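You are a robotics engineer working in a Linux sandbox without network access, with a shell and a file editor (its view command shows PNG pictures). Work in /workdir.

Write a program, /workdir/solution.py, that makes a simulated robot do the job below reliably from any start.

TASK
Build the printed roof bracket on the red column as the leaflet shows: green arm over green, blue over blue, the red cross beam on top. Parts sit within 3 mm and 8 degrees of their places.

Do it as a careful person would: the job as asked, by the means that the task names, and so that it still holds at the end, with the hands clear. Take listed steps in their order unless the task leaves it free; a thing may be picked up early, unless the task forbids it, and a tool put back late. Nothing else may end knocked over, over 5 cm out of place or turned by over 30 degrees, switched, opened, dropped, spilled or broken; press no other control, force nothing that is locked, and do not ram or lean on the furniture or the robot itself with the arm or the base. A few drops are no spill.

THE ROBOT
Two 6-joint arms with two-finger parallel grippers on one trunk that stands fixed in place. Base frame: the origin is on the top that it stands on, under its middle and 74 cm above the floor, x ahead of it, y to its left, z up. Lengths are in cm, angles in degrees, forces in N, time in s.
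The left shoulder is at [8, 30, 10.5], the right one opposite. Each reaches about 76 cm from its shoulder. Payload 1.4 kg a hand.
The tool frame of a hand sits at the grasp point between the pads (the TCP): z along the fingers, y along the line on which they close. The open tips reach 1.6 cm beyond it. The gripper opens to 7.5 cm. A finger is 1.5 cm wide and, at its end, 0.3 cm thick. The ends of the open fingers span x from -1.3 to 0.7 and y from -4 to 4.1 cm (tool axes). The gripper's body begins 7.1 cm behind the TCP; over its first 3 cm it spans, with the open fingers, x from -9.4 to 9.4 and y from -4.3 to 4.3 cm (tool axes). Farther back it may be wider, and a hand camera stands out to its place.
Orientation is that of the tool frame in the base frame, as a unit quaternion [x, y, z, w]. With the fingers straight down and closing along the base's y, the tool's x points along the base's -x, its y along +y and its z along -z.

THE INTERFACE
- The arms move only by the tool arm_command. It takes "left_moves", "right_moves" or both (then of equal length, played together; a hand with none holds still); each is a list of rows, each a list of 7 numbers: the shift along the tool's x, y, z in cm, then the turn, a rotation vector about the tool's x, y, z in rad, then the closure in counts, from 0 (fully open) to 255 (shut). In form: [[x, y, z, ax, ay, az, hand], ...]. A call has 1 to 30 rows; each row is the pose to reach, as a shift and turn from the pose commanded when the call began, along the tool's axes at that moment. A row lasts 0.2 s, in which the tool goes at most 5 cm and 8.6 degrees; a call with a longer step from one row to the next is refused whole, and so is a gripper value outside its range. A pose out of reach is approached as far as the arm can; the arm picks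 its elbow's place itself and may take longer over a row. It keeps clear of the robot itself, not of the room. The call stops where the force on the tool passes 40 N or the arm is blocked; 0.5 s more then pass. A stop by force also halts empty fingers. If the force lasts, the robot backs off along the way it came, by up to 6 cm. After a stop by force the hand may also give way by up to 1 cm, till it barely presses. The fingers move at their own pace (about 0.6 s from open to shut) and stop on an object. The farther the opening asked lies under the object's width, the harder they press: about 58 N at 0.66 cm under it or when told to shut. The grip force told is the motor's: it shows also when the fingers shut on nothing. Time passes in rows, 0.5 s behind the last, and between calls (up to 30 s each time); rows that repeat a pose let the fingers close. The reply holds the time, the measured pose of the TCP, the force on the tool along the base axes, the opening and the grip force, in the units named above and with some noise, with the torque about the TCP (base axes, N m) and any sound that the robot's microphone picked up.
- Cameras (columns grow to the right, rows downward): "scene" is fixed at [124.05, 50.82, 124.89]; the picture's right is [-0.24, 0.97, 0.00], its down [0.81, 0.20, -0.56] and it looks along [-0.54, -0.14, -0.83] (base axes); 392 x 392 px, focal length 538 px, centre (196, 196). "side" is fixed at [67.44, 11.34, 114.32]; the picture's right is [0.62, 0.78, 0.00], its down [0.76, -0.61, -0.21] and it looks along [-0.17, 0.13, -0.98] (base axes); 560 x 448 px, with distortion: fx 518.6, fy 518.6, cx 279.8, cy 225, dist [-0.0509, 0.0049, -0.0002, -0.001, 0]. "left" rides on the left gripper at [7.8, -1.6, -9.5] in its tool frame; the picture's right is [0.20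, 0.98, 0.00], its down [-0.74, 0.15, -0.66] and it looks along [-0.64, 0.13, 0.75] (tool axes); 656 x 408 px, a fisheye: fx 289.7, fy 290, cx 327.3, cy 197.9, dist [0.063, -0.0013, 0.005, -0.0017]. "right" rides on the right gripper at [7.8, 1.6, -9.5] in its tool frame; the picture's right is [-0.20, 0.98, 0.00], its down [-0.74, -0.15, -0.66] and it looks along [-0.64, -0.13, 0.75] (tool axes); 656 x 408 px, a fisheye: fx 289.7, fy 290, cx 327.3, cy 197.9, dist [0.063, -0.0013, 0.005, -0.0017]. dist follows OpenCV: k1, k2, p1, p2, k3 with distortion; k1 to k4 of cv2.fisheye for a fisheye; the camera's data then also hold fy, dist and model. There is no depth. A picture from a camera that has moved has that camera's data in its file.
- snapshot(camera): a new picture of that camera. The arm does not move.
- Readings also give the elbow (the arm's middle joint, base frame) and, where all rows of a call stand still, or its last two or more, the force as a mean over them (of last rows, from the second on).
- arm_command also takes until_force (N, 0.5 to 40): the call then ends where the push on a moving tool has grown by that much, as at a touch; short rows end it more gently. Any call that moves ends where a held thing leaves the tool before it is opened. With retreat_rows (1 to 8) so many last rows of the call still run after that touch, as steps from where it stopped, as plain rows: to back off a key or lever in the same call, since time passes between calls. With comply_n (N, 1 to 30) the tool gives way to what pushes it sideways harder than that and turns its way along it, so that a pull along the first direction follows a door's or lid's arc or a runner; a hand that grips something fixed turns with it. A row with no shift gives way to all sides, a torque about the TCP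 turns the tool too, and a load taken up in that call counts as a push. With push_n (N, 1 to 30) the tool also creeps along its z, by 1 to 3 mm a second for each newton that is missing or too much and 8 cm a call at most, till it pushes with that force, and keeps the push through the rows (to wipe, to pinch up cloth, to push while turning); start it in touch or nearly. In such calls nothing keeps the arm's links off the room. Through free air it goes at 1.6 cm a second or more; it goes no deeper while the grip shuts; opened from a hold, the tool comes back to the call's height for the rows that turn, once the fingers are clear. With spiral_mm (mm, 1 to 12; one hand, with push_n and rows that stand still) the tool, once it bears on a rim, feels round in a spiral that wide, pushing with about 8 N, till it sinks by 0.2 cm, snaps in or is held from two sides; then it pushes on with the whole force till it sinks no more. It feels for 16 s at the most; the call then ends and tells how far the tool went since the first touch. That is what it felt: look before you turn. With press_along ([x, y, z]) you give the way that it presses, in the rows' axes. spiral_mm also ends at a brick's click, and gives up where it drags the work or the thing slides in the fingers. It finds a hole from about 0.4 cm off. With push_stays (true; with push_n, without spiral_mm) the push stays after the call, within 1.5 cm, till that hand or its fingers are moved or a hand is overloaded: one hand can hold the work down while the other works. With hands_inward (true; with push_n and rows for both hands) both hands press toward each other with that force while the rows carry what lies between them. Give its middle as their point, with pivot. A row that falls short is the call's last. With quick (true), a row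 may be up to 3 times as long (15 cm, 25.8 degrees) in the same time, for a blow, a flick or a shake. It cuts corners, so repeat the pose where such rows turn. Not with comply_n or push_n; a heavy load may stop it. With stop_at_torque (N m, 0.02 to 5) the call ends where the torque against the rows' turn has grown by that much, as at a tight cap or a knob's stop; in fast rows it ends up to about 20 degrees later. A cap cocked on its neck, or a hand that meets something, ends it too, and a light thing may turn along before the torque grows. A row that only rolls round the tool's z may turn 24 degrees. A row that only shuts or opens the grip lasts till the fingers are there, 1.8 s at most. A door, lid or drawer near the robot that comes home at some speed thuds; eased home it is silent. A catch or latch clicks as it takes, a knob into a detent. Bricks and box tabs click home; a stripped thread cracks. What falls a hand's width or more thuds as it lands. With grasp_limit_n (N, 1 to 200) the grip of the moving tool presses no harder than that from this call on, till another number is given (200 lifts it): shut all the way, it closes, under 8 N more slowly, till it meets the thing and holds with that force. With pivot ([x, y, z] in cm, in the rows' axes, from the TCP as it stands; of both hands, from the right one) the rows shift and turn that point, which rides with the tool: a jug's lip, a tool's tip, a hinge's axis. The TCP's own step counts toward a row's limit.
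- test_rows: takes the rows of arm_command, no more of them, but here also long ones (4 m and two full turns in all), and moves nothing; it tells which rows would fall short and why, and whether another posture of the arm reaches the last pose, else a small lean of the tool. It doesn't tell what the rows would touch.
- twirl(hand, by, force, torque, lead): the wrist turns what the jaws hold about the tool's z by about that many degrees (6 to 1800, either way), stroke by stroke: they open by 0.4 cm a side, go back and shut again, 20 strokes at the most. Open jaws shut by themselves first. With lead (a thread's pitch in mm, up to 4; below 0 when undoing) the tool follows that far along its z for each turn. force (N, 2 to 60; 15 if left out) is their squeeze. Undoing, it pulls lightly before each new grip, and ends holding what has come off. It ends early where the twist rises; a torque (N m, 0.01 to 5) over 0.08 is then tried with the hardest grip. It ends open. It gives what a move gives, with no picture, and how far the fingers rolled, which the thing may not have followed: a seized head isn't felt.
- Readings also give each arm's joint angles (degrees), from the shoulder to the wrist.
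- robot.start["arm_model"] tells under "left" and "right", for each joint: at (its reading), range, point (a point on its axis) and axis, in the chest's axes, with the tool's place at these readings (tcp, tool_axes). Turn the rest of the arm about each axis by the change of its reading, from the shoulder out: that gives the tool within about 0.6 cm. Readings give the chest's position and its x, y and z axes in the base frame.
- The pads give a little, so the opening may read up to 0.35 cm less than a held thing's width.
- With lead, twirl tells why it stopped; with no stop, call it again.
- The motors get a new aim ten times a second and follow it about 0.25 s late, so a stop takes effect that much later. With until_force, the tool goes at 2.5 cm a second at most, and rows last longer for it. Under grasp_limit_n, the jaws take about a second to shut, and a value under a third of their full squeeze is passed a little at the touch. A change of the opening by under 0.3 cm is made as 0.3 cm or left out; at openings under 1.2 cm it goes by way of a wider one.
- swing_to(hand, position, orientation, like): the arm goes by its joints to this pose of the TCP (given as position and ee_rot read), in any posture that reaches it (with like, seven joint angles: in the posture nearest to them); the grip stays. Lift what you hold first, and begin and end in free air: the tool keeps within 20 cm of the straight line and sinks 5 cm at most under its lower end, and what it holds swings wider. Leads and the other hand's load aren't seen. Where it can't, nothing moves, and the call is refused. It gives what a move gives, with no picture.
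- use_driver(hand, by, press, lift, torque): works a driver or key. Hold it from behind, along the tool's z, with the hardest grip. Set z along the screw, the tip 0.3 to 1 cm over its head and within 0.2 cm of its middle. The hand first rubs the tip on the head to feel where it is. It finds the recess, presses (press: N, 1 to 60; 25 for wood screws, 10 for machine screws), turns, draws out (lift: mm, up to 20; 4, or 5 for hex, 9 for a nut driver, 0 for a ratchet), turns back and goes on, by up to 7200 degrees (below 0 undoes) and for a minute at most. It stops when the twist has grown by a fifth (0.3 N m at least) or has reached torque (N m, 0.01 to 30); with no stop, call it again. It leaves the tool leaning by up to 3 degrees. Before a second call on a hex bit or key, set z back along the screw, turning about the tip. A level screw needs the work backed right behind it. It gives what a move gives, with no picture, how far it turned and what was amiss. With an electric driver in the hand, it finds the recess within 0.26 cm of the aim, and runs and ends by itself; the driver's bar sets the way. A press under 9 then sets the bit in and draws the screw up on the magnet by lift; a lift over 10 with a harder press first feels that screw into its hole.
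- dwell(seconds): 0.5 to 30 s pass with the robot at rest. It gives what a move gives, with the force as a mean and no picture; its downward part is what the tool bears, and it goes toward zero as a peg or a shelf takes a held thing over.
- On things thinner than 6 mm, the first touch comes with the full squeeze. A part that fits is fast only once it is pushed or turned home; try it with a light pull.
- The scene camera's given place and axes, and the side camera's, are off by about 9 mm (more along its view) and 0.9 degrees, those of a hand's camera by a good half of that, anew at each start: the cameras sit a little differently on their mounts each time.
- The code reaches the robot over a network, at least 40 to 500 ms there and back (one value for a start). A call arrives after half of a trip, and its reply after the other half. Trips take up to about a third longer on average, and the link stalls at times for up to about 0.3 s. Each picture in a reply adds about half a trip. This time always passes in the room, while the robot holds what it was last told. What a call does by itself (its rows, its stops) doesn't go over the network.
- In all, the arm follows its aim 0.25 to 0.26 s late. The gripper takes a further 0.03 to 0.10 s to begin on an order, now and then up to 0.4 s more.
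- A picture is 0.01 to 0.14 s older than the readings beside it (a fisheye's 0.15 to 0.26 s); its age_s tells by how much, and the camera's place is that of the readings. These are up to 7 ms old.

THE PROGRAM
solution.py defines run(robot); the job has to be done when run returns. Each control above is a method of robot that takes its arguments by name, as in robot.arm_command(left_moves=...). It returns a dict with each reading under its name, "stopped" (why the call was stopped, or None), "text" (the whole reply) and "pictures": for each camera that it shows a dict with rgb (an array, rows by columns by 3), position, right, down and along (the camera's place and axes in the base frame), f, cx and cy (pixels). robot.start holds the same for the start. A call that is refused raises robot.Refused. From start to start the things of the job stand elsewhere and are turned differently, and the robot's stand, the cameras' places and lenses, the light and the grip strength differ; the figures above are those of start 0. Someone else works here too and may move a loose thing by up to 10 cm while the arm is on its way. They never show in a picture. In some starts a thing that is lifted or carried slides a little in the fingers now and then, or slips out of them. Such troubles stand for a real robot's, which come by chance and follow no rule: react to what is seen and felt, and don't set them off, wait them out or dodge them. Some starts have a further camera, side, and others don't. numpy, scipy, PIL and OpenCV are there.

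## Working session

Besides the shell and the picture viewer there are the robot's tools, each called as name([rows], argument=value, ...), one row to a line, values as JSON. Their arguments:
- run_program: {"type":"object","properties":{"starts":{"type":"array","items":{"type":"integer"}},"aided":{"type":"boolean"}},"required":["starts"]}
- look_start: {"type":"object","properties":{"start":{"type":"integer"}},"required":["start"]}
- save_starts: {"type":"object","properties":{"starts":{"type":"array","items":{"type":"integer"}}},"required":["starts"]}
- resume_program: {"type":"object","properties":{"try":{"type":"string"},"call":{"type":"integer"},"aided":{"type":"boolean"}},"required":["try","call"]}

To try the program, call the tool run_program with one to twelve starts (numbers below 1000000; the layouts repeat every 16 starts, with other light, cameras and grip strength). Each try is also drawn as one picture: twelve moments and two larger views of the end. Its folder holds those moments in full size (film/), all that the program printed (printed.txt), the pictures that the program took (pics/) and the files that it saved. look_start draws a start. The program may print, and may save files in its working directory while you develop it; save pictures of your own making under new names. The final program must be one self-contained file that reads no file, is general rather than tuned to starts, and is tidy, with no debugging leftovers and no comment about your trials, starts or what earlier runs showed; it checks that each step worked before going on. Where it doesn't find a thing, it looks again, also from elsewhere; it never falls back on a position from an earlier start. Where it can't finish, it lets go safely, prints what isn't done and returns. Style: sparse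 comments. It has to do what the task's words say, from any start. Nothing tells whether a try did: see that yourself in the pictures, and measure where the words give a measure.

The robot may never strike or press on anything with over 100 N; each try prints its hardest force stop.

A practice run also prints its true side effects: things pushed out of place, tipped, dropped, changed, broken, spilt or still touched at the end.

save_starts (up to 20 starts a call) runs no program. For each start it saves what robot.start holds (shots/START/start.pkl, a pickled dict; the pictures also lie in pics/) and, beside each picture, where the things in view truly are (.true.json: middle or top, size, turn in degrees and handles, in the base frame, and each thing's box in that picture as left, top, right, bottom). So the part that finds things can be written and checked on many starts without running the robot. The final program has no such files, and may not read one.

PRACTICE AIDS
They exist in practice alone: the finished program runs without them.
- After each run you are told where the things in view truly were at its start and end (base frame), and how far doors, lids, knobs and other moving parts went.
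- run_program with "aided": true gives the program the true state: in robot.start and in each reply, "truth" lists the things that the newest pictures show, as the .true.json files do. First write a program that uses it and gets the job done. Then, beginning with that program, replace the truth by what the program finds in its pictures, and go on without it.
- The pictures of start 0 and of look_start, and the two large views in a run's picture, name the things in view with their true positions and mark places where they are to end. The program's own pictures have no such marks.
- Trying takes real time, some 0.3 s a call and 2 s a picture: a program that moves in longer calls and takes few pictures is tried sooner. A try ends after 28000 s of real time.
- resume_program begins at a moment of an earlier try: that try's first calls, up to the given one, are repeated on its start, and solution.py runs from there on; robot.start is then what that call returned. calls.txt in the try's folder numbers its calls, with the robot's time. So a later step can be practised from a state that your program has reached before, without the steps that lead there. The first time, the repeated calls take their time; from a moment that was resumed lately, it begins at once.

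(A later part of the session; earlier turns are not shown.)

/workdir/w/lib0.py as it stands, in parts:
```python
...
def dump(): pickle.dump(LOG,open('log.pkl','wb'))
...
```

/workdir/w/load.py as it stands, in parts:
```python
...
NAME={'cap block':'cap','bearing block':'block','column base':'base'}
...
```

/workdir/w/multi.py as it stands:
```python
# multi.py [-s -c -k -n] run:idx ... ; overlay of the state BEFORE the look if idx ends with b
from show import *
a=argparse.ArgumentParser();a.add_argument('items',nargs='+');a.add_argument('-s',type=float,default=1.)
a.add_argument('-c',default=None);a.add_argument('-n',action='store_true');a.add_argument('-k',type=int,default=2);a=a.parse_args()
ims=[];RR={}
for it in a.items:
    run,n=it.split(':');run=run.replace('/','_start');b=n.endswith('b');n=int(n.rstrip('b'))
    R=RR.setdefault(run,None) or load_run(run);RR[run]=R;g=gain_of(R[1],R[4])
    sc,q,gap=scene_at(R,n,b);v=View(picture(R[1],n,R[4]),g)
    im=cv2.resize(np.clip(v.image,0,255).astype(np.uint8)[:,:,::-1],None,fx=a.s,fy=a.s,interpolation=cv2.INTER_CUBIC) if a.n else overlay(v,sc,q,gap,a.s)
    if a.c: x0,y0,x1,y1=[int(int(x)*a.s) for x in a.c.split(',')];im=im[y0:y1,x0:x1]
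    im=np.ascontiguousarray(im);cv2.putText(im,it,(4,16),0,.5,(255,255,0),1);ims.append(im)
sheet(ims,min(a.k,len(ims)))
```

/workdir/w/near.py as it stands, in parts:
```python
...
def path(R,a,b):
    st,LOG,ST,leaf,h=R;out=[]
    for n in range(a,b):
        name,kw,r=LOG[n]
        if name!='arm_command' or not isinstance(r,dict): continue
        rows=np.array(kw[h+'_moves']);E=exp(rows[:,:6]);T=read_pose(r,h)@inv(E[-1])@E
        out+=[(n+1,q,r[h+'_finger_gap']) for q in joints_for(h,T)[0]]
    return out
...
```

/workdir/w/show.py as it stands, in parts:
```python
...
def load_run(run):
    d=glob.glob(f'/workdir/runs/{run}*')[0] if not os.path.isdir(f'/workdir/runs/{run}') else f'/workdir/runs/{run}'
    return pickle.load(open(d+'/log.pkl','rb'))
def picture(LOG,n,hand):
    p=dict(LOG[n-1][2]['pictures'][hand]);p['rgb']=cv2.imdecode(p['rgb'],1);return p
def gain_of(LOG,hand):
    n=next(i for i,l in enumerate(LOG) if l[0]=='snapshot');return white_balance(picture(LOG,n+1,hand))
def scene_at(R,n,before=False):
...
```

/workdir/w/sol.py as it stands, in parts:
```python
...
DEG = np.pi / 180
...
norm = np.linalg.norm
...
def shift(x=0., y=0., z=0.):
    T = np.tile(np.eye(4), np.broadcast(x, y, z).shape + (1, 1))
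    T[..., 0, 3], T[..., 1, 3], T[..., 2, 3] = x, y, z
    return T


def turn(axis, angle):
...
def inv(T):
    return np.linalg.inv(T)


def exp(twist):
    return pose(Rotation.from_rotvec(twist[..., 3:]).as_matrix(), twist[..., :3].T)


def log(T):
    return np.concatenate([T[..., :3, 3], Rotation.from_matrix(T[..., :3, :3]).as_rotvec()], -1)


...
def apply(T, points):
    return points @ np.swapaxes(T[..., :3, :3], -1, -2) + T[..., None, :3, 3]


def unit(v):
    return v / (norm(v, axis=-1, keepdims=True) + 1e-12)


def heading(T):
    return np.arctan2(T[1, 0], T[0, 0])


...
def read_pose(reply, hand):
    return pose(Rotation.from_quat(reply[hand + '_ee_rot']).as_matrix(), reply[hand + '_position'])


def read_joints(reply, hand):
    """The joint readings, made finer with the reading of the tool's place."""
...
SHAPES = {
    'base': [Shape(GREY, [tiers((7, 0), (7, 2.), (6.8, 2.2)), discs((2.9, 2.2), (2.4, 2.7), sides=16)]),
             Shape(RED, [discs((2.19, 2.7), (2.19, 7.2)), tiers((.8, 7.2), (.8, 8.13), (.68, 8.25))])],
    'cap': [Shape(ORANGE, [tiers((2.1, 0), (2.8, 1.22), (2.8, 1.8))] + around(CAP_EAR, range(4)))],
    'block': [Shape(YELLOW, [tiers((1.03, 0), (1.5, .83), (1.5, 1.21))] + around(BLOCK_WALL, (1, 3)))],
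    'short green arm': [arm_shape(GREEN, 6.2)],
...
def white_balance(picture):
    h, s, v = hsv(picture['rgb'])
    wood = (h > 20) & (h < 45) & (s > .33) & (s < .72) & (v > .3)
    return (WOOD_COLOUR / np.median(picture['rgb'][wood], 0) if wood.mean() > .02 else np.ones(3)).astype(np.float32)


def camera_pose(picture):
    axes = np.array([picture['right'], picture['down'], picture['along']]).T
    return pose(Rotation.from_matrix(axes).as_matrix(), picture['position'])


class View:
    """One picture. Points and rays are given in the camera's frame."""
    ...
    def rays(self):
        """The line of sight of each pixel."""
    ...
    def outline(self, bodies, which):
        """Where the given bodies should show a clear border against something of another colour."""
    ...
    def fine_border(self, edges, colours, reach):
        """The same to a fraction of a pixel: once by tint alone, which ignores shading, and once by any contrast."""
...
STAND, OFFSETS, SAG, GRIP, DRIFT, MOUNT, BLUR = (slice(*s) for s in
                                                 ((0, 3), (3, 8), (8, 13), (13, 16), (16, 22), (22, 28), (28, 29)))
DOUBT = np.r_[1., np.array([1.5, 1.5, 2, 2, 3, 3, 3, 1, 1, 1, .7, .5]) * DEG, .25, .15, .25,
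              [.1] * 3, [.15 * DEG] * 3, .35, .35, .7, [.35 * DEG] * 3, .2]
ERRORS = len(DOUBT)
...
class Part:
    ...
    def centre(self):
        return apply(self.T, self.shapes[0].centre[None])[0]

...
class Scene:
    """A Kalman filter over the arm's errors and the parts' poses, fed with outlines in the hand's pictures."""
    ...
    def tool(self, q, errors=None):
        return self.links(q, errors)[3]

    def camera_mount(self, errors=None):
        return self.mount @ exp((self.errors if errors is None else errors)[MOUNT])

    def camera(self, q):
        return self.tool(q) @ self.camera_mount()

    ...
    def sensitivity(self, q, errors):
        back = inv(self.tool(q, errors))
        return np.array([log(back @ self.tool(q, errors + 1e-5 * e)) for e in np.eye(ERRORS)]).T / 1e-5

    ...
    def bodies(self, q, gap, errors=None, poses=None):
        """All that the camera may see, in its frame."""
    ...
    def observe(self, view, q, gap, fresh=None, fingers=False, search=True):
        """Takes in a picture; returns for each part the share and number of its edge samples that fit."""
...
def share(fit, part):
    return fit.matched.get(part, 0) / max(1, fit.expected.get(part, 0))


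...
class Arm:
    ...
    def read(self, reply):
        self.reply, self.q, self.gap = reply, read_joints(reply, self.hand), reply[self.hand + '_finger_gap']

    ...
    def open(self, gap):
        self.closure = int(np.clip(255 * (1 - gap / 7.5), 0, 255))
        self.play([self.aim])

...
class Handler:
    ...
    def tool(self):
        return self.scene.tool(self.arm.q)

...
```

```bash
cd /workdir/w && cat mv.py | head -20; python mv.py 025/45; sed -n 1,30p ../runs/025_start45/dev.txt | grep look; cat > maperr.py <<'EOF'
# believed map against the truth (after a rigid fit) at given states
from show import *
for run in sys.argv[1:]:
    run,*ns=run.split(':');R=load_run(run.replace('/','_start'));st,LOG,ST,leaf,h=R;things={}
    for k,(n,q,gap,err,parts) in enumerate(ST):
        if (str(n) not in ns) if ns else k!=10: continue
        for l in LOG[:n]:
            for x in (l[2].get('truth') or []) if l[0]=='snapshot' else []: things[x['name'],tuple(x['centre'])]=x
        A=np.array([apply(p[1],SHAPES[p[0]][0].centre[None])[0][:2] for p in parts if not p[3]])
        B=np.array([min((x['centre'][:2] for x in things.values() if NAME.get(x['name'],x['name'])==p[0]),key=lambda c:norm(c-a)) for p,a in zip([p for p in parts if not p[3]],A)])
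        a,b=A-A.mean(0),B-B.mean(0);th=np.arctan2((a[:,0]*b[:,1]-a[:,1]*b[:,0]).sum(),(a*b).sum())
        e=a@turn(Z,th)[:2,:2].T-b
        print(run,n,'err',norm(e,axis=1).round(1),'scale %.3f'%(norm(a)/norm(b)),'sig',(err/DOUBT).round(1) if ns else np.abs(err/DOUBT).max().round(1))
EOF
python maperr.py 025/45:31:45:60:65:233; python maperr.py 025/{44,48,49,50,52,53,54,55,56} 024/{38,40,41,42,43,47,51}
```

```text
# mv.py run/start [names] : when things truly moved (aided runs)
from show import *
names=sys.argv[2].split(',') if len(sys.argv)>2 else ['leaflet','column base']
for run in sys.argv[1].split(','):
    R=load_run(run.replace('/','_start'));last={}
    for n,l in enumerate(R[1]):
        if l[0]=='snapshot' and isinstance(l[2],dict):
            for x in l[2].get('truth') or []:
                if x['name'] in names:
                    v=np.r_[x['centre'],x['yaw']];o=last.get(x['name'])
                    if o is not None and (np.abs(v-o[1])>(.06,.06,.06,.7)).any(): print(run,x['name'],'between',o[0],n+1,o[1],v-o[1])
                    if o is None or (np.abs(v-o[1])>(.06,.06,.06,.7)).any(): last[x['name']]=[n+1,v]
                    else: o[0]=n+1
   4    8.3   look n=7  B:0.67/24
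   6   11.5   look n=7  B:0.64/22
   8   17.1   look n=11 
  10   21.2   look n=13  B:0.65/23 B:0.65/20
  12   25.3   look n=16  CB:0.55/49 B:0.54/24 LB:0.15/46
  14   30.0   look n=15  SB:0.62/21 B:0.64/25 B:0.00/99
  16   34.9   look n=15  CB:0.53/100
  18   40.2   look n=15  B:0.59/17
  20   43.0   look n=15 
  22   46.3   look n=15 
  24   50.4   look n=15  B:0.00/99 B:0.37/19
  27   57.7   look n=15 
  29   62.0   look n=15  SB:0.68/71
  31   66.2   look n=15  CB:0.64/183 B:0.48/25 B:0.65/23
025/45 31 err [0.2 0.1 0.3 0.2 0.3 0.3 0.2 0.3 0.2 0.2 0.3 0.3 0.2 2.1 0.3] scale 1.014 sig [-0.7  0.  -0.6  2.6 -1.9  1.3  0.6 -0.3  0.8  0.8  1.2 -0.6 -0.2 -0.3  0.4 -2.3 -3.   2.6 -1.7  3.3 -0.8 -1.9 -1.5 -1.1 -0.  -0.2 -0.2  0.2  0.3]
025/45 45 err [0.5 2.  0.9 1.3 0.8 0.9 1.2 0.8 0.6 0.9 1.1 0.9 1.6 0.8] scale 1.033 sig [-0.6  0.1 -0.6  2.6 -1.9  1.1  0.6 -0.3  1.  -0.   0.9  0.  -0.1 -0.2 -0.1 -2.5 -0.6 -2.4 -2.6  0.5 -0.8 -1.  -1.5 -1.2 -0.  -0.4 -0.3  0.2  0.3]
025/45 60 err [0.6 0.3 0.5 1.1 1.1 1.2 0.3 0.6 0.8 1.2 0.7 0.7 0.9 0.6] scale 1.019 sig [-0.1  0.1 -0.6  2.1 -1.6  1.   0.6 -0.4  0.7 -0.3  0.2 -0.6  0.2  0.1 -0.7 -0.4  2.3 -3.3  2.3 -0.5 -1.7 -1.1 -1.5 -1.2 -0.  -0.4 -0.3  0.2  0.3]
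025/45 65 err [0.5 0.8 1.  1.2 0.9 1.  0.4 0.6 1.  0.9 0.8 0.7 1.1 0.6 0.6] scale 1.025 sig [ 0.3  0.1 -0.7  1.8 -1.5  1.   0.5 -0.4  0.6 -0.3 -0.2 -0.9  0.4  0.2 -0.6  1.7 -3.6 -0.1 -0.5 -2.2  1.7 -0.4 -1.5 -1.1 -0.  -0.2 -0.3  0.2  0.2]
025/45 233 err [0.4 0.5 1.  1.1 0.3 0.5 0.2 0.5 0.3 0.2 0.3 0.2 0.3 0.1 0.3] scale 1.011 sig [ 0.   0.2 -0.6  1.1 -0.9  0.8  0.6 -0.4  0.1 -0.7 -0.3 -0.6  0.2  0.6 -0.5 -0.6  0.5  2.7 -2.7  0.3  2.2  0.8 -1.5 -1.2  0.  -0.3 -0.4  0.2  0.2]
025/44 24 err [0.3 0.1 0.1 0.1 0.1 0.1 0.1 0.1 0.1 0.2 0.1 0.1 0.  0.1 0.2] scale 1.004 sig 2.6
025/48 24 err [0.3 0.1 0.1 0.1 0.2 0.  0.3 0.2 0.2 0.1 0.1 0.  0.1 0.1 0.1] scale 1.006 sig 1.6
025/49 24 err [0.2 0.1 0.2 0.1 0.1 0.2 0.1 0.  0.2 0.  0.2 0.1 0.2 0.1 0.1] scale 1.005 sig 1.0
025/50 24 err [0.1 0.1 0.1 0.1 0.1 0.  0.  0.1 0.  0.1 0.  0.1 0.  0.  0.1] scale 1.000 sig 1.5
025/52 24 err [0.3 0.2 0.2 0.2 0.1 0.2 0.2 0.1 0.2 0.2 0.2 0.1 0.1 0.2 0.1] scale 1.007 sig 1.2
025/53 24 err [0.1 0.  0.2 0.1 0.1 0.1 0.1 0.2 0.1 0.1 0.1 0.1 0.1 0.3 0.1] scale 1.005 sig 1.2
025/54 24 err [0.4 0.2 0.2 0.2 0.2 0.2 0.2 0.3 0.1 0.1 0.  0.1 0.1 0.  0.1] scale 1.004 sig 1.4
025/55 24 err [0.3 0.1 0.1 0.1 0.2 0.1 0.1 0.1 0.2 0.2 0.1 0.3 0.1 0.2 0.1] scale 1.007 sig 1.2
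025/56 24 err [0.3 0.2 0.2 0.  0.2 0.  0.1 0.1 0.1 0.1 0.1 0.1 0.1 0.1 0.1] scale 1.004 sig 2.2
024/38 24 err [0.4 0.1 0.1 0.1 0.1 0.1 0.3 0.1 0.1 0.1 0.  0.1 0.1 0.  0.1] scale 1.004 sig 1.1
024/40 24 err [0.2 0.1 0.2 0.1 0.2 0.1 0.2 0.1 0.1 0.1 0.1 0.1 0.2 0.1 0.4] scale 1.003 sig 1.9
024/41 24 err [0.2 0.1 0.2 0.1 0.2 0.1 0.1 0.2 0.2 0.3 0.1 0.1 0.1 0.1 0.4] scale 1.007 sig 1.2
024/42 24 err [0.2 0.3 0.2 0.1 0.1 0.1 0.1 0.1 0.1 0.1 0.  0.1 0.1 0.1 0. ] scale 1.002 sig 1.4
024/43 24 err [1.  1.2 0.7 0.9 0.3 0.5 0.5 0.1 0.9 1.2 8.  1.4 1.4 1.7] scale 0.995 sig 2.5
024/47 24 err [0.4 0.2 0.1 0.1 0.1 0.3 0.2 0.1 0.2 0.1 0.1 0.2 0.2 0.2 0.1] scale 1.007 sig 1.8
024/51 24 err [0.2 0.  0.3 0.  0.1 0.  0.1 0.1 0.1 0.1 0.1 0.1 0.2 0.1 0.1] scale 1.004 sig 1.9
```

```bash
cd /workdir/w && python maperr.py 025/45:4:6:8:10:12:14:16:18:20:22:24:27:29:36:38:40:41:43; sed -n 30,46p ../runs/025_start45/dev.txt | cut -c1-120; python multi.py 025/45:12 025/45:14 025/45:24 025/45:31
```

```text
025/45 4 err [0.1 0.1 0.2 0.1 0.3 0.3 0. ] scale 0.998 sig [ 1.1  2.2  1.2  1.  -0.3 -0.3 -0.3  0.1 -0.4  0.1  0.1 -0.   0.  -0.5 -0.3 -0.1 -0.2 -0.2 -0.  -0.1  0.1  0.  -1.6 -1.1 -0.   0.2 -0.   0.1  0.1]
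025/45 6 err [0.2 0.5 0.6 0.3 2.1 0.3 0.4] scale 1.035 sig [ 1.3  0.6  0.1  2.  -0.3 -0.6  0.2 -0.8 -0.7  0.1  0.1 -0.   0.  -0.7 -0.8 -0.  -0.5 -0.2 -0.6 -0.6 -0.   0.2 -1.6 -1.  -0.1  0.4 -0.   0.1 -0.2]
025/45 8 err [0.6 1.1 0.4 1.3 3.6 0.2 0.2 0.8 0.4 0.2 0.7] scale 1.023 sig [ 1.6  0.5  0.1  2.3 -0.3 -0.7  0.2 -0.9 -0.8  0.2  0.   0.2 -0.1  0.1 -0.4 -0.   0.   0.4 -0.8  0.4  0.1  0.1 -1.6 -1.  -0.1  0.2 -0.   0.1 -0.3]
025/45 10 err [0.3 0.2 0.4 2.3 0.2 0.3 0.3 0.2 0.1 0.1 0.2 0.1 0.2] scale 1.012 sig [ 1.3  0.5  0.   2.  -0.2 -0.5  0.1 -1.  -0.6  0.2  0.2 -0.7 -0.  -1.1  1.2 -0.  -0.9  0.5 -0.5 -0.1 -0.7 -0.1 -1.6 -1.1 -0.   0.1  0.1  0.1 -0.1]
025/45 12 err [0.6 0.9 1.3 1.2 0.9 1.  1.7 0.7 0.5 0.9 0.8 1.7 1.1 0.7 1.  1.3] scale 1.028 sig [ 1.2  0.5 -0.3  1.9 -0.  -0.3  0.3 -0.5 -0.5  0.1  0.3 -0.9  0.2 -1.5  1.  -0.  -1.4 -0.   0.2 -0.6 -1.4 -0.6 -1.6 -1.1 -0.   0.1  0.2  0.1  0.1]
025/45 14 err [1.  0.9 1.7 1.  1.4 1.5 2.1 0.4 2.  0.5 1.5 2.3 0.7 1.  1.9] scale 1.050 sig [ 1.3  0.3 -0.7  1.8  0.6 -0.5  0.2 -0.7 -0.3 -0.2  0.2 -0.9  0.1 -1.4  0.9  0.1 -0.9 -2.1 -0.2  0.7 -1.  -0.  -1.6 -1.1 -0.  -0.   0.2  0.1  0.1]
025/45 16 err [0.8 0.9 1.6 0.9 1.3 1.4 2.  0.4 1.8 0.4 1.4 2.1 0.6 0.9 1.8] scale 1.046 sig [ 1.5  0.3 -0.6  1.4  1.  -0.5  0.3 -0.6 -0.1 -0.3  0.4 -0.3  0.2 -0.6 -0.3  0.1  0.7 -4.   0.7  2.1  0.7  0.5 -1.6 -1.  -0.   0.2  0.2  0.1  0.1]
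025/45 18 err [0.8 0.9 1.6 0.9 1.3 1.4 2.  0.4 1.8 0.4 1.4 2.1 0.6 0.9 1.8] scale 1.045 sig [ 1.4  0.2 -0.6  1.2  1.1 -0.6  0.3 -0.5 -0.1 -0.5 -0.2  0.2 -0.1 -0.3  0.3  0.1  1.1  0.3  0.6  0.1  0.2 -0.3 -1.6 -1.1 -0.   0.1  0.2  0.1  0.2]
025/45 20 err [0.6 0.8 1.4 1.  1.1 1.2 1.8 0.5 0.3 0.6 1.2 0.3 0.8 1.2 2. ] scale 1.032 sig [ 1.5  0.2 -0.6  1.2  1.2 -0.6  0.3 -0.5 -0.1 -0.5  0.2 -0.2 -0.  -0.  -0.   0.1  0.7 -1.6  2.   1.9  0.  -0.1 -1.6 -1.1 -0.   0.2  0.1  0.1  0.1]
025/45 22 err [0.4 0.3 0.5 2.1 0.3 0.4 0.4 0.3 0.3 0.3 0.2 0.4 0.4 2.2 0.3] scale 1.016 sig [ 1.6  0.2 -0.7  1.4  1.  -0.7  0.4 -0.4 -0.1 -0.4  0.  -0.3 -0.5  0.4  0.1  0.   2.2 -0.2 -0.9  0.4 -0.6 -1.7 -1.6 -1.1 -0.   0.   0.1  0.1  0.3]
025/45 24 err [0.3 0.2 0.4 2.1 0.3 0.3 0.5 0.5 0.2 0.4 0.5 0.3 0.4 2.2 0.5] scale 1.019 sig [ 1.4  0.1 -0.7  1.2  1.1 -0.4  0.5 -0.4  0.  -0.4  0.4 -0.9 -0.4  0.1 -0.1  0.1 -2.9  0.6 -0.8  0.4 -3.6 -0.2 -1.6 -1.1 -0.  -0.1  0.   0.1  0.3]
025/45 27 err [0.3 0.2 0.4 2.  0.4 0.4 0.4 0.4 0.3 0.4 0.4 0.4 0.4 2.  0.4] scale 1.018 sig [-0.7  0.  -0.6  2.7 -1.7  1.1  0.5 -0.5  0.9  0.9  0.9 -1.2 -0.6  0.1 -0.1 -2.7  3.2 -2.   0.8 -0.2 -1.   0.6 -1.6 -1.1 -0.  -0.   0.1  0.1  0.3]
025/45 29 err [0.2 0.1 0.3 0.2 0.2 0.3 0.2 0.2 0.2 0.2 0.3 0.2 0.2 2.1 0.2] scale 1.013 sig [-0.7  0.1 -0.6  2.8 -1.5  1.   0.5 -0.5  1.   1.1  1.1 -1.3 -0.5 -0.  -0.3 -3.3 -0.7 -2.5 -1.2  0.1  0.3 -0.7 -1.6 -1.1 -0.   0.1  0.1  0.1  0.3]
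025/45 41 err [0.5 2.  0.9 1.3 0.8 0.9 1.2 0.8 0.6 0.9 1.1 0.9 1.5 0.8] scale 1.033 sig [-0.6  0.  -0.6  2.6 -1.8  1.2  0.6 -0.3  0.8  0.6  1.1 -0.   0.  -0.2  0.1 -2.2  0.2 -0.7 -0.7  1.5  0.4 -0.5 -1.5 -1.2 -0.  -0.3 -0.3  0.2  0.3]
025/45 43 err [0.5 2.  1.  1.3 0.8 0.9 1.2 0.8 0.6 0.9 1.1 0.9 1.6 0.8] scale 1.034 sig [-0.5  0.  -0.6  2.5 -1.6  1.2  0.6 -0.4  0.7  0.8  1.1  0.   0.1 -0.2 -0.  -1.8  0.6 -1.7  0.6 -0.3 -1.2 -1.  -1.5 -1.2 -0.  -0.4 -0.2  0.2  0.3]
  31   66.2 PICK 0.8 block [ 46.29 -58.54  -0.  ] grasp [ 0.57 -0.    1.97] lean 15 [-36.  45.  64.  53.  -1.   6.]
  33   74.8     travel 1 free 2.2 [ 0.08 -0.86  1.12 -0.48 -0.01 -0.2 ]
  34   74.8 GONE ('block', array([ 44.91, -10.18,   1.05]))
  34   74.8 SETBACK the block does not show where it was
  34   74.8 SEARCH ['block']
  35   80.7     travel 1 free 3.0 [-0.15  0.29 -0.03  0.04  0.03 -0.21]
  37   81.7   look n=14 
  38   86.1     travel 1 free 3.0 [-0.26  0.13  0.09 -0.25  0.23  0.5 ]
  39   86.1   look n=14 
  40   91.2     travel 1 free 3.0 [ 0.   -0.03 -0.14  0.48 -0.09  0.34]
  41   91.2   look n=14  C:0.37/27 B:0.61/28
  42   95.4     travel 1 free 3.0 [ 0.1   0.08  0.08 -0.12 -0.03 -0.42]
  43   95.4   look n=14  P:0.00/99 B:0.56/36
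  44  100.3     travel 1 free 3.0 [ 0.1  -0.28 -0.1   0.09 -0.01 -0.06]
  45  100.3   look n=14  LB:0.47/88
  45  100.3 ADOPT True block [ 43.74 -10.24   1.17] up [-0.02 -0.01  1.  ]
  45  100.3 PICK 0.8 block [ 46.04 -58.63  -0.  ] grasp [ 0.57 -0.    1.97] lean 15 [-36.  46.  63.  53.  -2.   6.]
```

View /workdir/w/a.png

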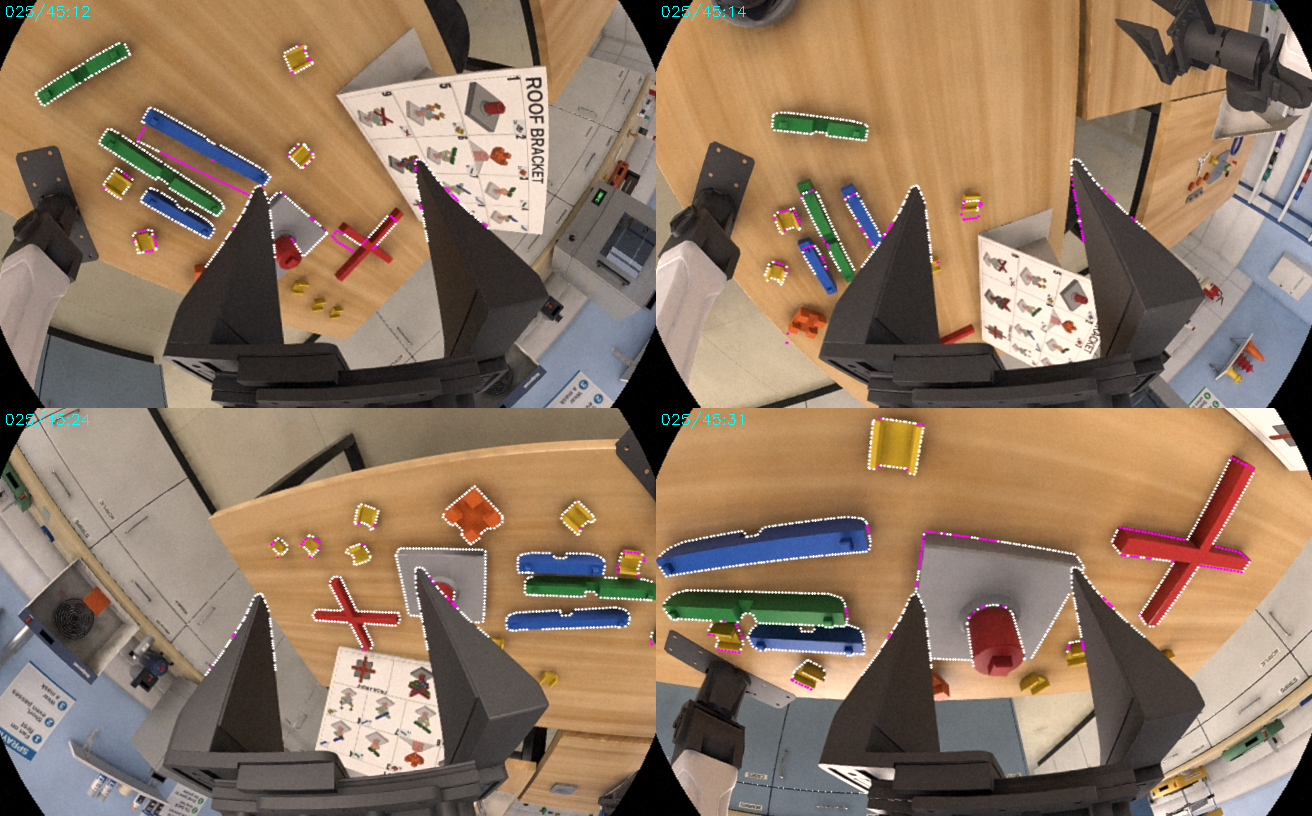

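```bash
cd /workdir/w && python mv.py 025/45,024/43 "long blue arm,long green arm,cross beam,cap block,short blue arm,short green arm,column base" | awk '$(NF-10)<60' | head -8; python multi.py 025/45:4 025/45:6 025/45:8 025/45:10
```

```text
025/45 cross beam between 117 123 [ 49.1 -77.1   5.8   8. ] [ 2.  21.3  6.6 74. ]
025/45 cross beam between 126 133 [ 31.2  -1.7   6.2 102. ] [ 0.8  1.5 -5.2  0. ]
025/45 cross beam between 165 172 [ 32.   -0.2   1.  102. ] [  29.6  -74.5    4.1 -125. ]
025/45 cross beam between 192 199 [ 34.4   1.3   7.1 -30. ] [ 0.3  0.5 -6.1  0. ]
025/45 cap block between 233 241 [ 27.2 -47.9   1.5  80. ] [ 13.4   4.7  13.5 -38. ]
025/45 cap block between 241 243 [ 40.6 -43.2  15.   42. ] [ -6.   -7.    2.2 129. ]
025/45 cap block between 243 245 [ 34.6 -50.2  17.2 171. ] [   6.1   -5.3   -8.5 -117. ]
025/45 cap block between 245 247 [ 40.7 -55.5   8.7  54. ] [ -0.3 -15.    2.5 110. ]
```

View /workdir/w/a.png

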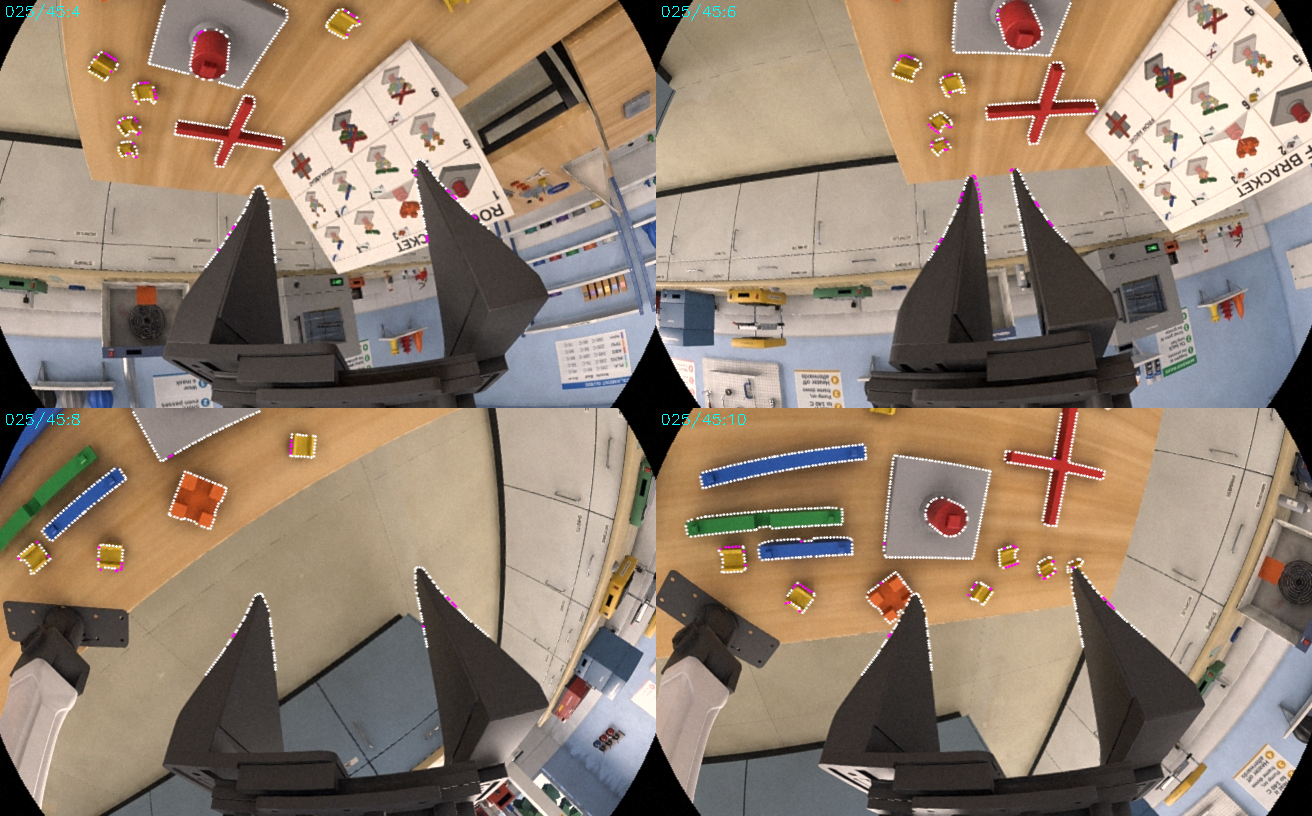

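```bash
cd /workdir/w && cat > camres.py <<'EOF'
# camera poses from the truth (PnP on the believed outlines), and what the arm's error model leaves of them
from show import *
from scipy.optimize import least_squares
for run in sys.argv[2:]:
    R=load_run(run.replace('/','_start'));st,LOG,ST,leaf,h=R;g=gain_of(LOG,h);cams=[]
    for n,q,gap,err,parts in ST[:int(sys.argv[1])]:
        sc,q,gap=scene_at(R,n);v=View(picture(LOG,n,h),g);b=sc.bodies(q,gap);tr=LOG[n-1][2].get('truth') or []
        e,c=v.outline(b,[i for i,x in enumerate(b) if x.part not in (None,'finger')])
        if not len(c): continue
        off,ok=v.fine_border(e,c,1.5);ok=(ok&(np.abs(off)<1)).any(0);P,rays,N=[],[],[];cnt=0
        for i in np.unique(e.body):
            m=e.body==i;p=b[i].part;t=[x for x in tr if NAME.get(x['name'],x['name'])==p.kind and x['tilt']==0 and x['foot_top_z'][0]==0]
            if m.sum()<15 or ok[m].mean()<.7 or not t or p is sc.held or p.place is not None: continue
            t=min(t,key=lambda x:norm(x['centre']-p.centre()));y=t['yaw']+90*round((heading(p.T)/DEG-t['yaw'])/90)
            P.append(apply(shift(*t['centre'][:2])@turn(Z,y*DEG)@inv(b[i].T),e.rays[m]*e.depths[m,None]));N.append(e.normals[m]);cnt+=1
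        if cnt<4: continue
        P,N=np.vstack(P),np.vstack(N);C=sc.camera(q)
        s=least_squares(lambda x:290*(unit(apply(inv(C@exp(x)),P))*N).sum(1),np.zeros(6),loss='soft_l1')
        if s.fun.std()<.9: cams.append((n,q,C@exp(s.x),cnt))
    def res(x,show=False):
        e=np.r_[x[:ERRORS]*DOUBT];e[DRIFT]=0;G=shift(*x[-3:-1])@turn(Z,x[-1]*.03)
        out=[]
        for n,q,C,cnt in cams:
            M=G@sc.tool(q,e)@sc.camera_mount(e);Rr=turn(Z,-q[0])[:3,:3]
            out.append(np.r_[Rr@(C-M)[:3,3]*10,Rr@log(C@inv(M))[3:]/DEG])
            if show: print('  ',n,cnt,(q/DEG).round(0),out[-1].round(1))
        return np.r_[(np.array(out)/[2,2,2,.3,.3,.3]).ravel(),x]
    s=least_squares(res,np.zeros(ERRORS+3),loss='soft_l1');r=res(s.x,len(sys.argv)==3)[:6*len(cams)].reshape(-1,6)*[2,2,2,.3,.3,.3]
    print(run,len(cams),'rms',np.sqrt((r**2).mean(0)).round(1),'max',abs(r).max(0).round(1),s.x.round(1) if len(sys.argv)==3 else '')
EOF
python camres.py 45 025/45; python camres.py 45 025/{44,48,49,55,56}
```

```text
   4 6 [-0. -5. 69. 86.  0. -0.] [ 1.1  2.4  0.8 -0.4  0.1 -0.4]
   6 5 [-30.  -5.  68.  86.  -0.   0.] [-0.6  2.4  1.  -0.6 -0.   0.2]
   8 6 [-55.  -5.  68.  86.   0. -90.] [-1.8 -9.8 -0.3  1.6 -0.2 -0. ]
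   10 9 [-20.  -5.  68.  86.  -0. -90.] [ 0.4  3.6 -1.4 -0.6 -0.1 -0.3]
   12 8 [ 20.  -5.  68.  86.  -0. -90.] [-1.3  0.8  0.4 -0.1 -0.2  0.1]
   16 4 [30. -5. 68. 86. -0. -0.] [-0.3  7.5 -3.1 -0.9 -0.1 -0.2]
   20 6 [20. -5. 68. 86. -0. 90.] [-0.5 -3.7 -3.7  0.7 -0.1 -0.1]
   22 10 [-20.  -5.  69.  86.  -0.  90.] [ 1.4  1.6  1.3 -0.2  0.1  0.1]
   24 10 [-55.  -5.  69.  86.  -0.  90.] [ 0.8 -0.5 -1.1  0.1  0.2 -0.1]
   27 12 [-37.  -4. 111.  61.   7.  71.] [ 0.5 -0.6  0.7 -0.1  0.1 -0.2]
   29 7 [-22.   4. 102.  67.   7. -18.] [ 1.6 -1.   0.2  0.   0.6 -0. ]
   31 6 [  -7.   18.   85.   68.   -9. -103.] [ 0.8 -1.4  0.9  0.3  0.2 -0.2]
   51 5 [-28.  -8. 124.  75.   6. -99.] [ 3.1  2.2 -2.1 -0.6  1.  -0.3]
   56 5 [  4. -19. 128.  81.  -9. -84.] [ 0.7 -1.9  0.7  0.4 -0.3 -0.2]
   58 5 [   1.   -8.  120.   83.   -7. -102.] [ 0.  -0.6  0.9  0.5 -0.1 -0.1]
   60 7 [-16. -29. 126.  81.   1. -86.] [-0.9  2.3 -2.3 -0.6  0.1  0.1]
   81 5 [ 19.  14.  97.  61.  -7. -40.] [-1.2 -0.  -0.1 -0.2 -0.  -0.1]
   93 7 [  15.   -3.  115.   85.    7. -104.] [ 0.5  0.6  0.8  0.1 -0.1  0.4]
   95 5 [ 36. -27. 127.  82.   1. -83.] [ 1.  -0.7  1.7  0.2  0.3 -0.1]
   97 6 [  48.   -3.  118.   83.   -7. -114.] [-0.3  0.3  0.7  0.  -0.   0. ]
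   99 7 [ 23.  -7. 122.  82.   3. -88.] [-0.7  0.8  0.5 -0.1 -0.1  0.3]
   104 4 [-12.  29.  85.  23. -24. -22.] [-0.9  0.1  0.5  0.  -0.2  0.4]
   123 4 [-43.  25.  72.  56.  29.  25.] [ 0.6 -0.6 -1.8  0.3 -0.   0.2]
   126 8 [ 72.  -5. 126.  32. -38. -50.] [-0.9 -1.   0.1  0.   0.   0.1]
   133 7 [ 72.  -3. 123.  30. -40. -49.] [-0.3 -0.1  0.4 -0.   0.1  0.1]
   137 6 [ -9. -20. 135.  74.   7. -38.] [-0.4 -0.  -0.5 -0.1 -0.2  0.2]
   141 4 [-10. -17. 146.  60.   7. -37.] [ 0.1 -1.3 -0.3  0.4 -0.   0.1]
   160 4 [ 29.   7. 109.  50.  34.  71.] [-0.8  1.1  0.4 -0.   0.1 -0.1]
025/45 28 rms [1.  2.8 1.3 0.5 0.3 0.2] max [3.1 9.8 3.7 1.6 1.  0.4] [-0.8  0.1 -0.6 -0.  -0.5  1.1  0.6 -0.4 -0.3 -0.5 -0.5 -0.8  0.1  0.5 -0.3  0.1 -0.  -0.  -0.   0.  -0.  -0.  -1.3 -0.5 -0.5 -0.3 -0.3  0.   0.   1.5 -0.2 -0.3]
025/44 22 rms [1.  0.9 0.9 0.1 0.2 0.1] max [3.2 2.7 2.4 0.4 0.3 0.3] 
025/48 29 rms [1.3 1.1 1.2 0.1 0.2 0.2] max [5.1 3.9 4.1 0.4 0.7 0.5] 
025/49 25 rms [1.5 1.3 1.4 0.3 0.2 0.2] max [3.9 3.8 4.  0.8 0.5 0.5] 
025/55 28 rms [1.5 1.8 1.  0.3 0.2 0.2] max [5.9 8.6 3.1 1.1 0.7 0.8] 
025/56 22 rms [1.7 1.4 0.9 0.3 0.2 0.2] max [4.6 3.7 1.8 0.8 0.6 0.3] 
```

```bash
cd /workdir/w && cat > sv0.py <<'EOF'
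# extracts the survey pictures (and the three next ones) of all logged runs
from show import *
out={}
for d in sorted(glob.glob('/workdir/runs/0[12]*')):
    if not os.path.exists(d+'/log.pkl'): continue
    try: st,LOG,ST,leaf,h=pickle.load(open(d+'/log.pkl','rb'))
    except Exception as e: continue
    if len(ST)<14 or not LOG[ST[0][0]-1][2].get('truth'): continue
    out[int(d.split('start')[1])]=(d[-11:],h,{k:v for k,v in st.items() if k!='pictures'}|{'pictures':{h:st['pictures'][h]}},[(LOG[s[0]-1][2]['pictures'][h],s[1],s[2],LOG[s[0]-1][2].get('truth') or []) for s in ST[:14]])
pickle.dump(out,open('surveys.pkl','wb'));print(len(out),sorted(out))
EOF
python sv0.py; cat > sv1.py <<'EOF'
import os;os.environ['OMP_NUM_THREADS']=os.environ['OPENBLAS_NUM_THREADS']='1'
from load import *
cv2.setNumThreads(1)
S=pickle.load(open('surveys.pkl','rb'))
def maperr(sc,tr):
    A=np.array([p.centre()[:2] for p in sc.parts])
    B=np.array([min((x['centre'][:2] for x in tr if NAME.get(x['name'],x['name'])==p.kind),key=lambda c:norm(c-a)) for p,a in zip(sc.parts,A)])
    ok=np.ones(len(A),bool)
    for _ in range(2):
        a,b=A-A[ok].mean(0),B-B[ok].mean(0);th=np.arctan2((a[:,0]*b[:,1]-a[:,1]*b[:,0])[ok].sum(),(a*b)[ok].sum())
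        e=norm(a@turn(Z,th)[:2,:2].T-b,axis=1);ok=e<4
    return e,norm(a[ok])/norm(b[ok])
def prep(s):
    name,h,st,L=S[s];pics=[{**p,'rgb':cv2.imdecode(p['rgb'],1)} for p,*_ in L];g=white_balance(pics[0])
    looks=[(View(p,g),l[1],l[2]) for p,l in zip(pics,L)];first=(View(st['pictures'][h],g),read_joints(st,h),st[h+'_finger_gap'])
    return Scene(h,inv(read_pose(st,h))@camera_pose(st['pictures'][h])),looks,first,sum([l[3] for l in L],[])
def chi(sc): return ((sc.errors/DOUBT)[DRIFT]**2).sum()
def plain(sc,looks,first):
    for i,l in enumerate(looks): sc.observe(*l,fingers=i<3)
    sc.observe(*first)
if __name__=='__main__':
    exec(open('sv_methods.py').read())
    for s in (map(int,sys.argv[2:]) if len(sys.argv)>2 else sorted(S)):
        sc,looks,first,tr=prep(s);t=time.time();globals()[sys.argv[1]](sc,looks[:11],first);t=time.time()-t
        e,k=maperr(sc,tr);n=len(sc.parts);c=[]
        for l in looks[11:]: sc.observe(*l);c.append(chi(sc))
        print(s,'n',n,'max %.1f med %.2f scale %.3f'%(e.max(),np.median(e),k),'chi',np.round(c),'%.0fs'%t,flush=True)
EOF
touch sv_methods.py; timeout 570 python sv1.py plain > sv_plain.txt; column -c 200 sv_plain.txt
```

```text
32 [0, 2, 3, 4, 6, 9, 14, 18, 21, 24, 25, 30, 34, 37, 38, 40, 41, 42, 43, 44, 45, 46, 47, 48, 49, 50, 51, 52, 53, 54, 55, 56]
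Still running in the background as job /tmp/bash_jobs.1000/90af2f943e32 (pid 5092).
```

```bash
cd /workdir/w && sleep 30; column -c 200 sv_plain.txt; ps aux | grep python | grep -v grep | cut -c1-150
```

```text
(no output)
```

```bash
cd /workdir/w && paste - - < sv_plain.txt
```

```text
0 n 15 max 0.3 med 0.10 scale 1.006 chi [3. 2. 1.] 18s	2 n 15 max 0.3 med 0.09 scale 1.001 chi [3. 3. 2.] 16s
3 n 15 max 0.3 med 0.09 scale 1.004 chi [2. 2. 2.] 16s	4 n 15 max 0.2 med 0.12 scale 1.003 chi [4. 3. 5.] 14s
6 n 15 max 0.3 med 0.10 scale 1.003 chi [7. 4. 2.] 18s	9 n 15 max 0.4 med 0.13 scale 1.007 chi [5. 6. 1.] 17s
14 n 14 max 0.3 med 0.10 scale 1.002 chi [3. 1. 1.] 17s	18 n 15 max 0.3 med 0.11 scale 1.003 chi [3. 1. 0.] 16s
21 n 15 max 0.3 med 0.10 scale 1.005 chi [7. 1. 0.] 19s	24 n 15 max 0.2 med 0.08 scale 1.003 chi [5. 1. 3.] 17s
25 n 15 max 0.4 med 0.13 scale 1.006 chi [4. 1. 2.] 16s	30 n 15 max 0.3 med 0.07 scale 1.001 chi [5. 2. 1.] 17s
34 n 15 max 0.3 med 0.12 scale 1.003 chi [4. 2. 1.] 15s	37 n 15 max 0.4 med 0.12 scale 1.006 chi [2. 1. 2.] 18s
38 n 15 max 0.4 med 0.11 scale 1.005 chi [ 9. 14.  1.] 16s	40 n 15 max 0.2 med 0.08 scale 1.002 chi [5. 1. 5.] 18s
41 n 15 max 0.3 med 0.11 scale 1.005 chi [5. 0. 2.] 21s	42 n 15 max 0.2 med 0.08 scale 1.001 chi [13.  4.  6.] 15s
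43 n 13 max 5.8 med 0.11 scale 1.003 chi [3. 2. 2.] 18s	44 n 15 max 0.2 med 0.09 scale 1.004 chi [2. 1. 3.] 20s
45 n 15 max 2.1 med 0.44 scale 1.018 chi [17.  9. 34.] 26s	46 n 15 max 0.3 med 0.09 scale 1.002 chi [3. 0. 1.] 17s
47 n 15 max 0.4 med 0.15 scale 1.006 chi [6. 5. 7.] 15s	48 n 15 max 0.3 med 0.10 scale 1.006 chi [4. 3. 5.] 16s
49 n 15 max 0.2 med 0.10 scale 1.004 chi [5. 1. 1.] 16s	
```

```bash
cd /workdir/w && cat > sv2.py <<'EOF'
from sv1 import *
s=int(sys.argv[1]);sc,looks,first,tr=prep(s)
f0=Scene.fit
def fit(self,*a,**k):
    r=f0(self,*a,**k);print('   fit',sys._getframe(1).f_code.co_name[:7],(r.errors/DOUBT)[:8].round(1),' '.join('%s%.2f'%(p.kind[0],share(r,p)) for p in self.parts if r.expected.get(p,0)>=15));return r
Scene.fit=fit
for i,l in enumerate(looks[:int(sys.argv[2])]):
    sc.observe(*l,fingers=i<3);J=sc.sensitivity(l[1],sc.errors);print(i,maperr(sc,tr)[0].round(1),'sd',np.sqrt(np.diag(J@sc.cov[:ERRORS,:ERRORS]@J.T))/[1,1,1,DEG,DEG,DEG])
EOF
python sv2.py 45 2; grep -m14 look ../runs/024_start43/dev.txt | cut -c1-100; python mv.py 024/43 "long blue arm,long green arm,cross beam,cap block,short blue arm,short green arm,column base" | head -3; python multi.py 024/43:4 024/43:10 024/43:12 024/43:22
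```

```text
   fit observe [0. 0. 0. 0. 0. 0. 0. 0.] 
   fit observe [ 1.3  2.7  1.2  1.2 -0.3 -0.5 -0.5  0.3] c1.00 b0.96 b0.76 b0.75 b0.58 b0.74 b0.75
   fit <genexp [ 1.2  2.7  1.3  1.1 -0.4 -0.4 -0.5  0.3] c1.00 b0.96 b0.78 b0.79 b0.58 b0.74 b0.82
   fit <genexp [ 1.2  2.7  1.3  1.1 -0.4 -0.4 -0.5  0.3] c1.00 b0.96 b0.71 b0.50 b0.55 b0.68 b0.62
   fit observe [ 1.1  2.2  1.2  1.  -0.3 -0.3 -0.3  0.1] c1.00 b0.96 b0.83 b0.84 b0.67 b0.78 b0.82
0 [0.1 0.1 0.2 0.1 0.3 0.3 0. ] sd [0.62 0.59 0.36 0.67 0.28 1.18]
   fit observe [ 0.7  1.2  2.2 -0.  -0.6  0.1  0.3  0. ] c0.40 b0.30 b0.21 b0.09 b0.27 b0.04
   fit follow_ [ 1.3  0.5  0.1  2.1 -0.3 -0.6  0.3 -0.6] c0.99 b0.96 b0.67 b0.90 b0.85 b0.85
   fit follow_ [ 1.3  0.6  0.1  2.1 -0.3 -0.7  0.2 -0.8] c0.99 b0.97 b0.81 b0.85
   fit observe [ 1.3  0.6  0.2  2.  -0.3 -0.6  0.2 -0.9] c0.99 b0.97 b0.77 b0.85 b0.72 b0.68
   fit <genexp [ 1.3  0.6  0.2  2.  -0.3 -0.6  0.2 -0.9] c0.99 b0.97 b0.77 b0.89 b0.78 b0.64
   fit <genexp [ 1.3  0.6  0.2  2.  -0.3 -0.6  0.2 -0.8] c0.99 b0.97 b0.77 b0.85 b0.56 b0.52
   fit observe [ 1.3  0.6  0.1  2.  -0.3 -0.6  0.2 -0.8] c0.99 b0.97 b0.77 b0.85 b0.78 b0.64
   fit <genexp [ 1.3  0.6  0.2  2.  -0.3 -0.6  0.2 -0.9] c0.99 b0.97 b0.77 b0.81 b0.78 b0.59
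   fit <genexp [ 1.3  0.6  0.1  2.  -0.3 -0.6  0.2 -0.9] c0.99 b0.96 b0.68 b0.63 b0.72 b0.68
1 [0.2 0.5 0.6 0.3 2.1 0.3 0.4] sd [0.39 0.27 0.23 0.41 0.23 0.73]
   4    8.6   look n=3  B:0.68/22
   6   11.8   look n=3 
   8   16.9   look n=8 
  10   20.4   look n=10  B:0.55/22 B:0.65/26 B:0.68/25
  12   24.4   look n=13  B:0.69/16
  14   29.0   look n=13  B:0.59/17 LG:0.68/65
  16   33.3   look n=13  LG:0.48/33
  18   38.6   look n=13  B:0.69/29 LG:0.00/99
  20   42.2   look n=14  B:0.68/28 LG:0.38/80
  22   46.6   look n=14 
  24   49.8   look n=14  B:0.65/20 B:0.62/24 LG:0.41/34
  27   58.2   look n=14  B:0.38/16 B:0.67/39 B:0.64/28
  29   62.6   look n=14  LG:0.35/104
  31   67.2   look n=14  LG:0.59/39
024/43 cap block between 82 89 [ 15.6 -32.1   1.5 138. ] [  20.     1.7   13.7 -175. ]
024/43 cap block between 90 94 [ 35.6 -30.4  15.2 -37. ] [ 0.1 -0.2 -5.  -1. ]
024/43 cap block between 94 106 [ 35.7 -30.6  10.2 -38. ] [ 0.   0.1 -1.5  1. ]
```

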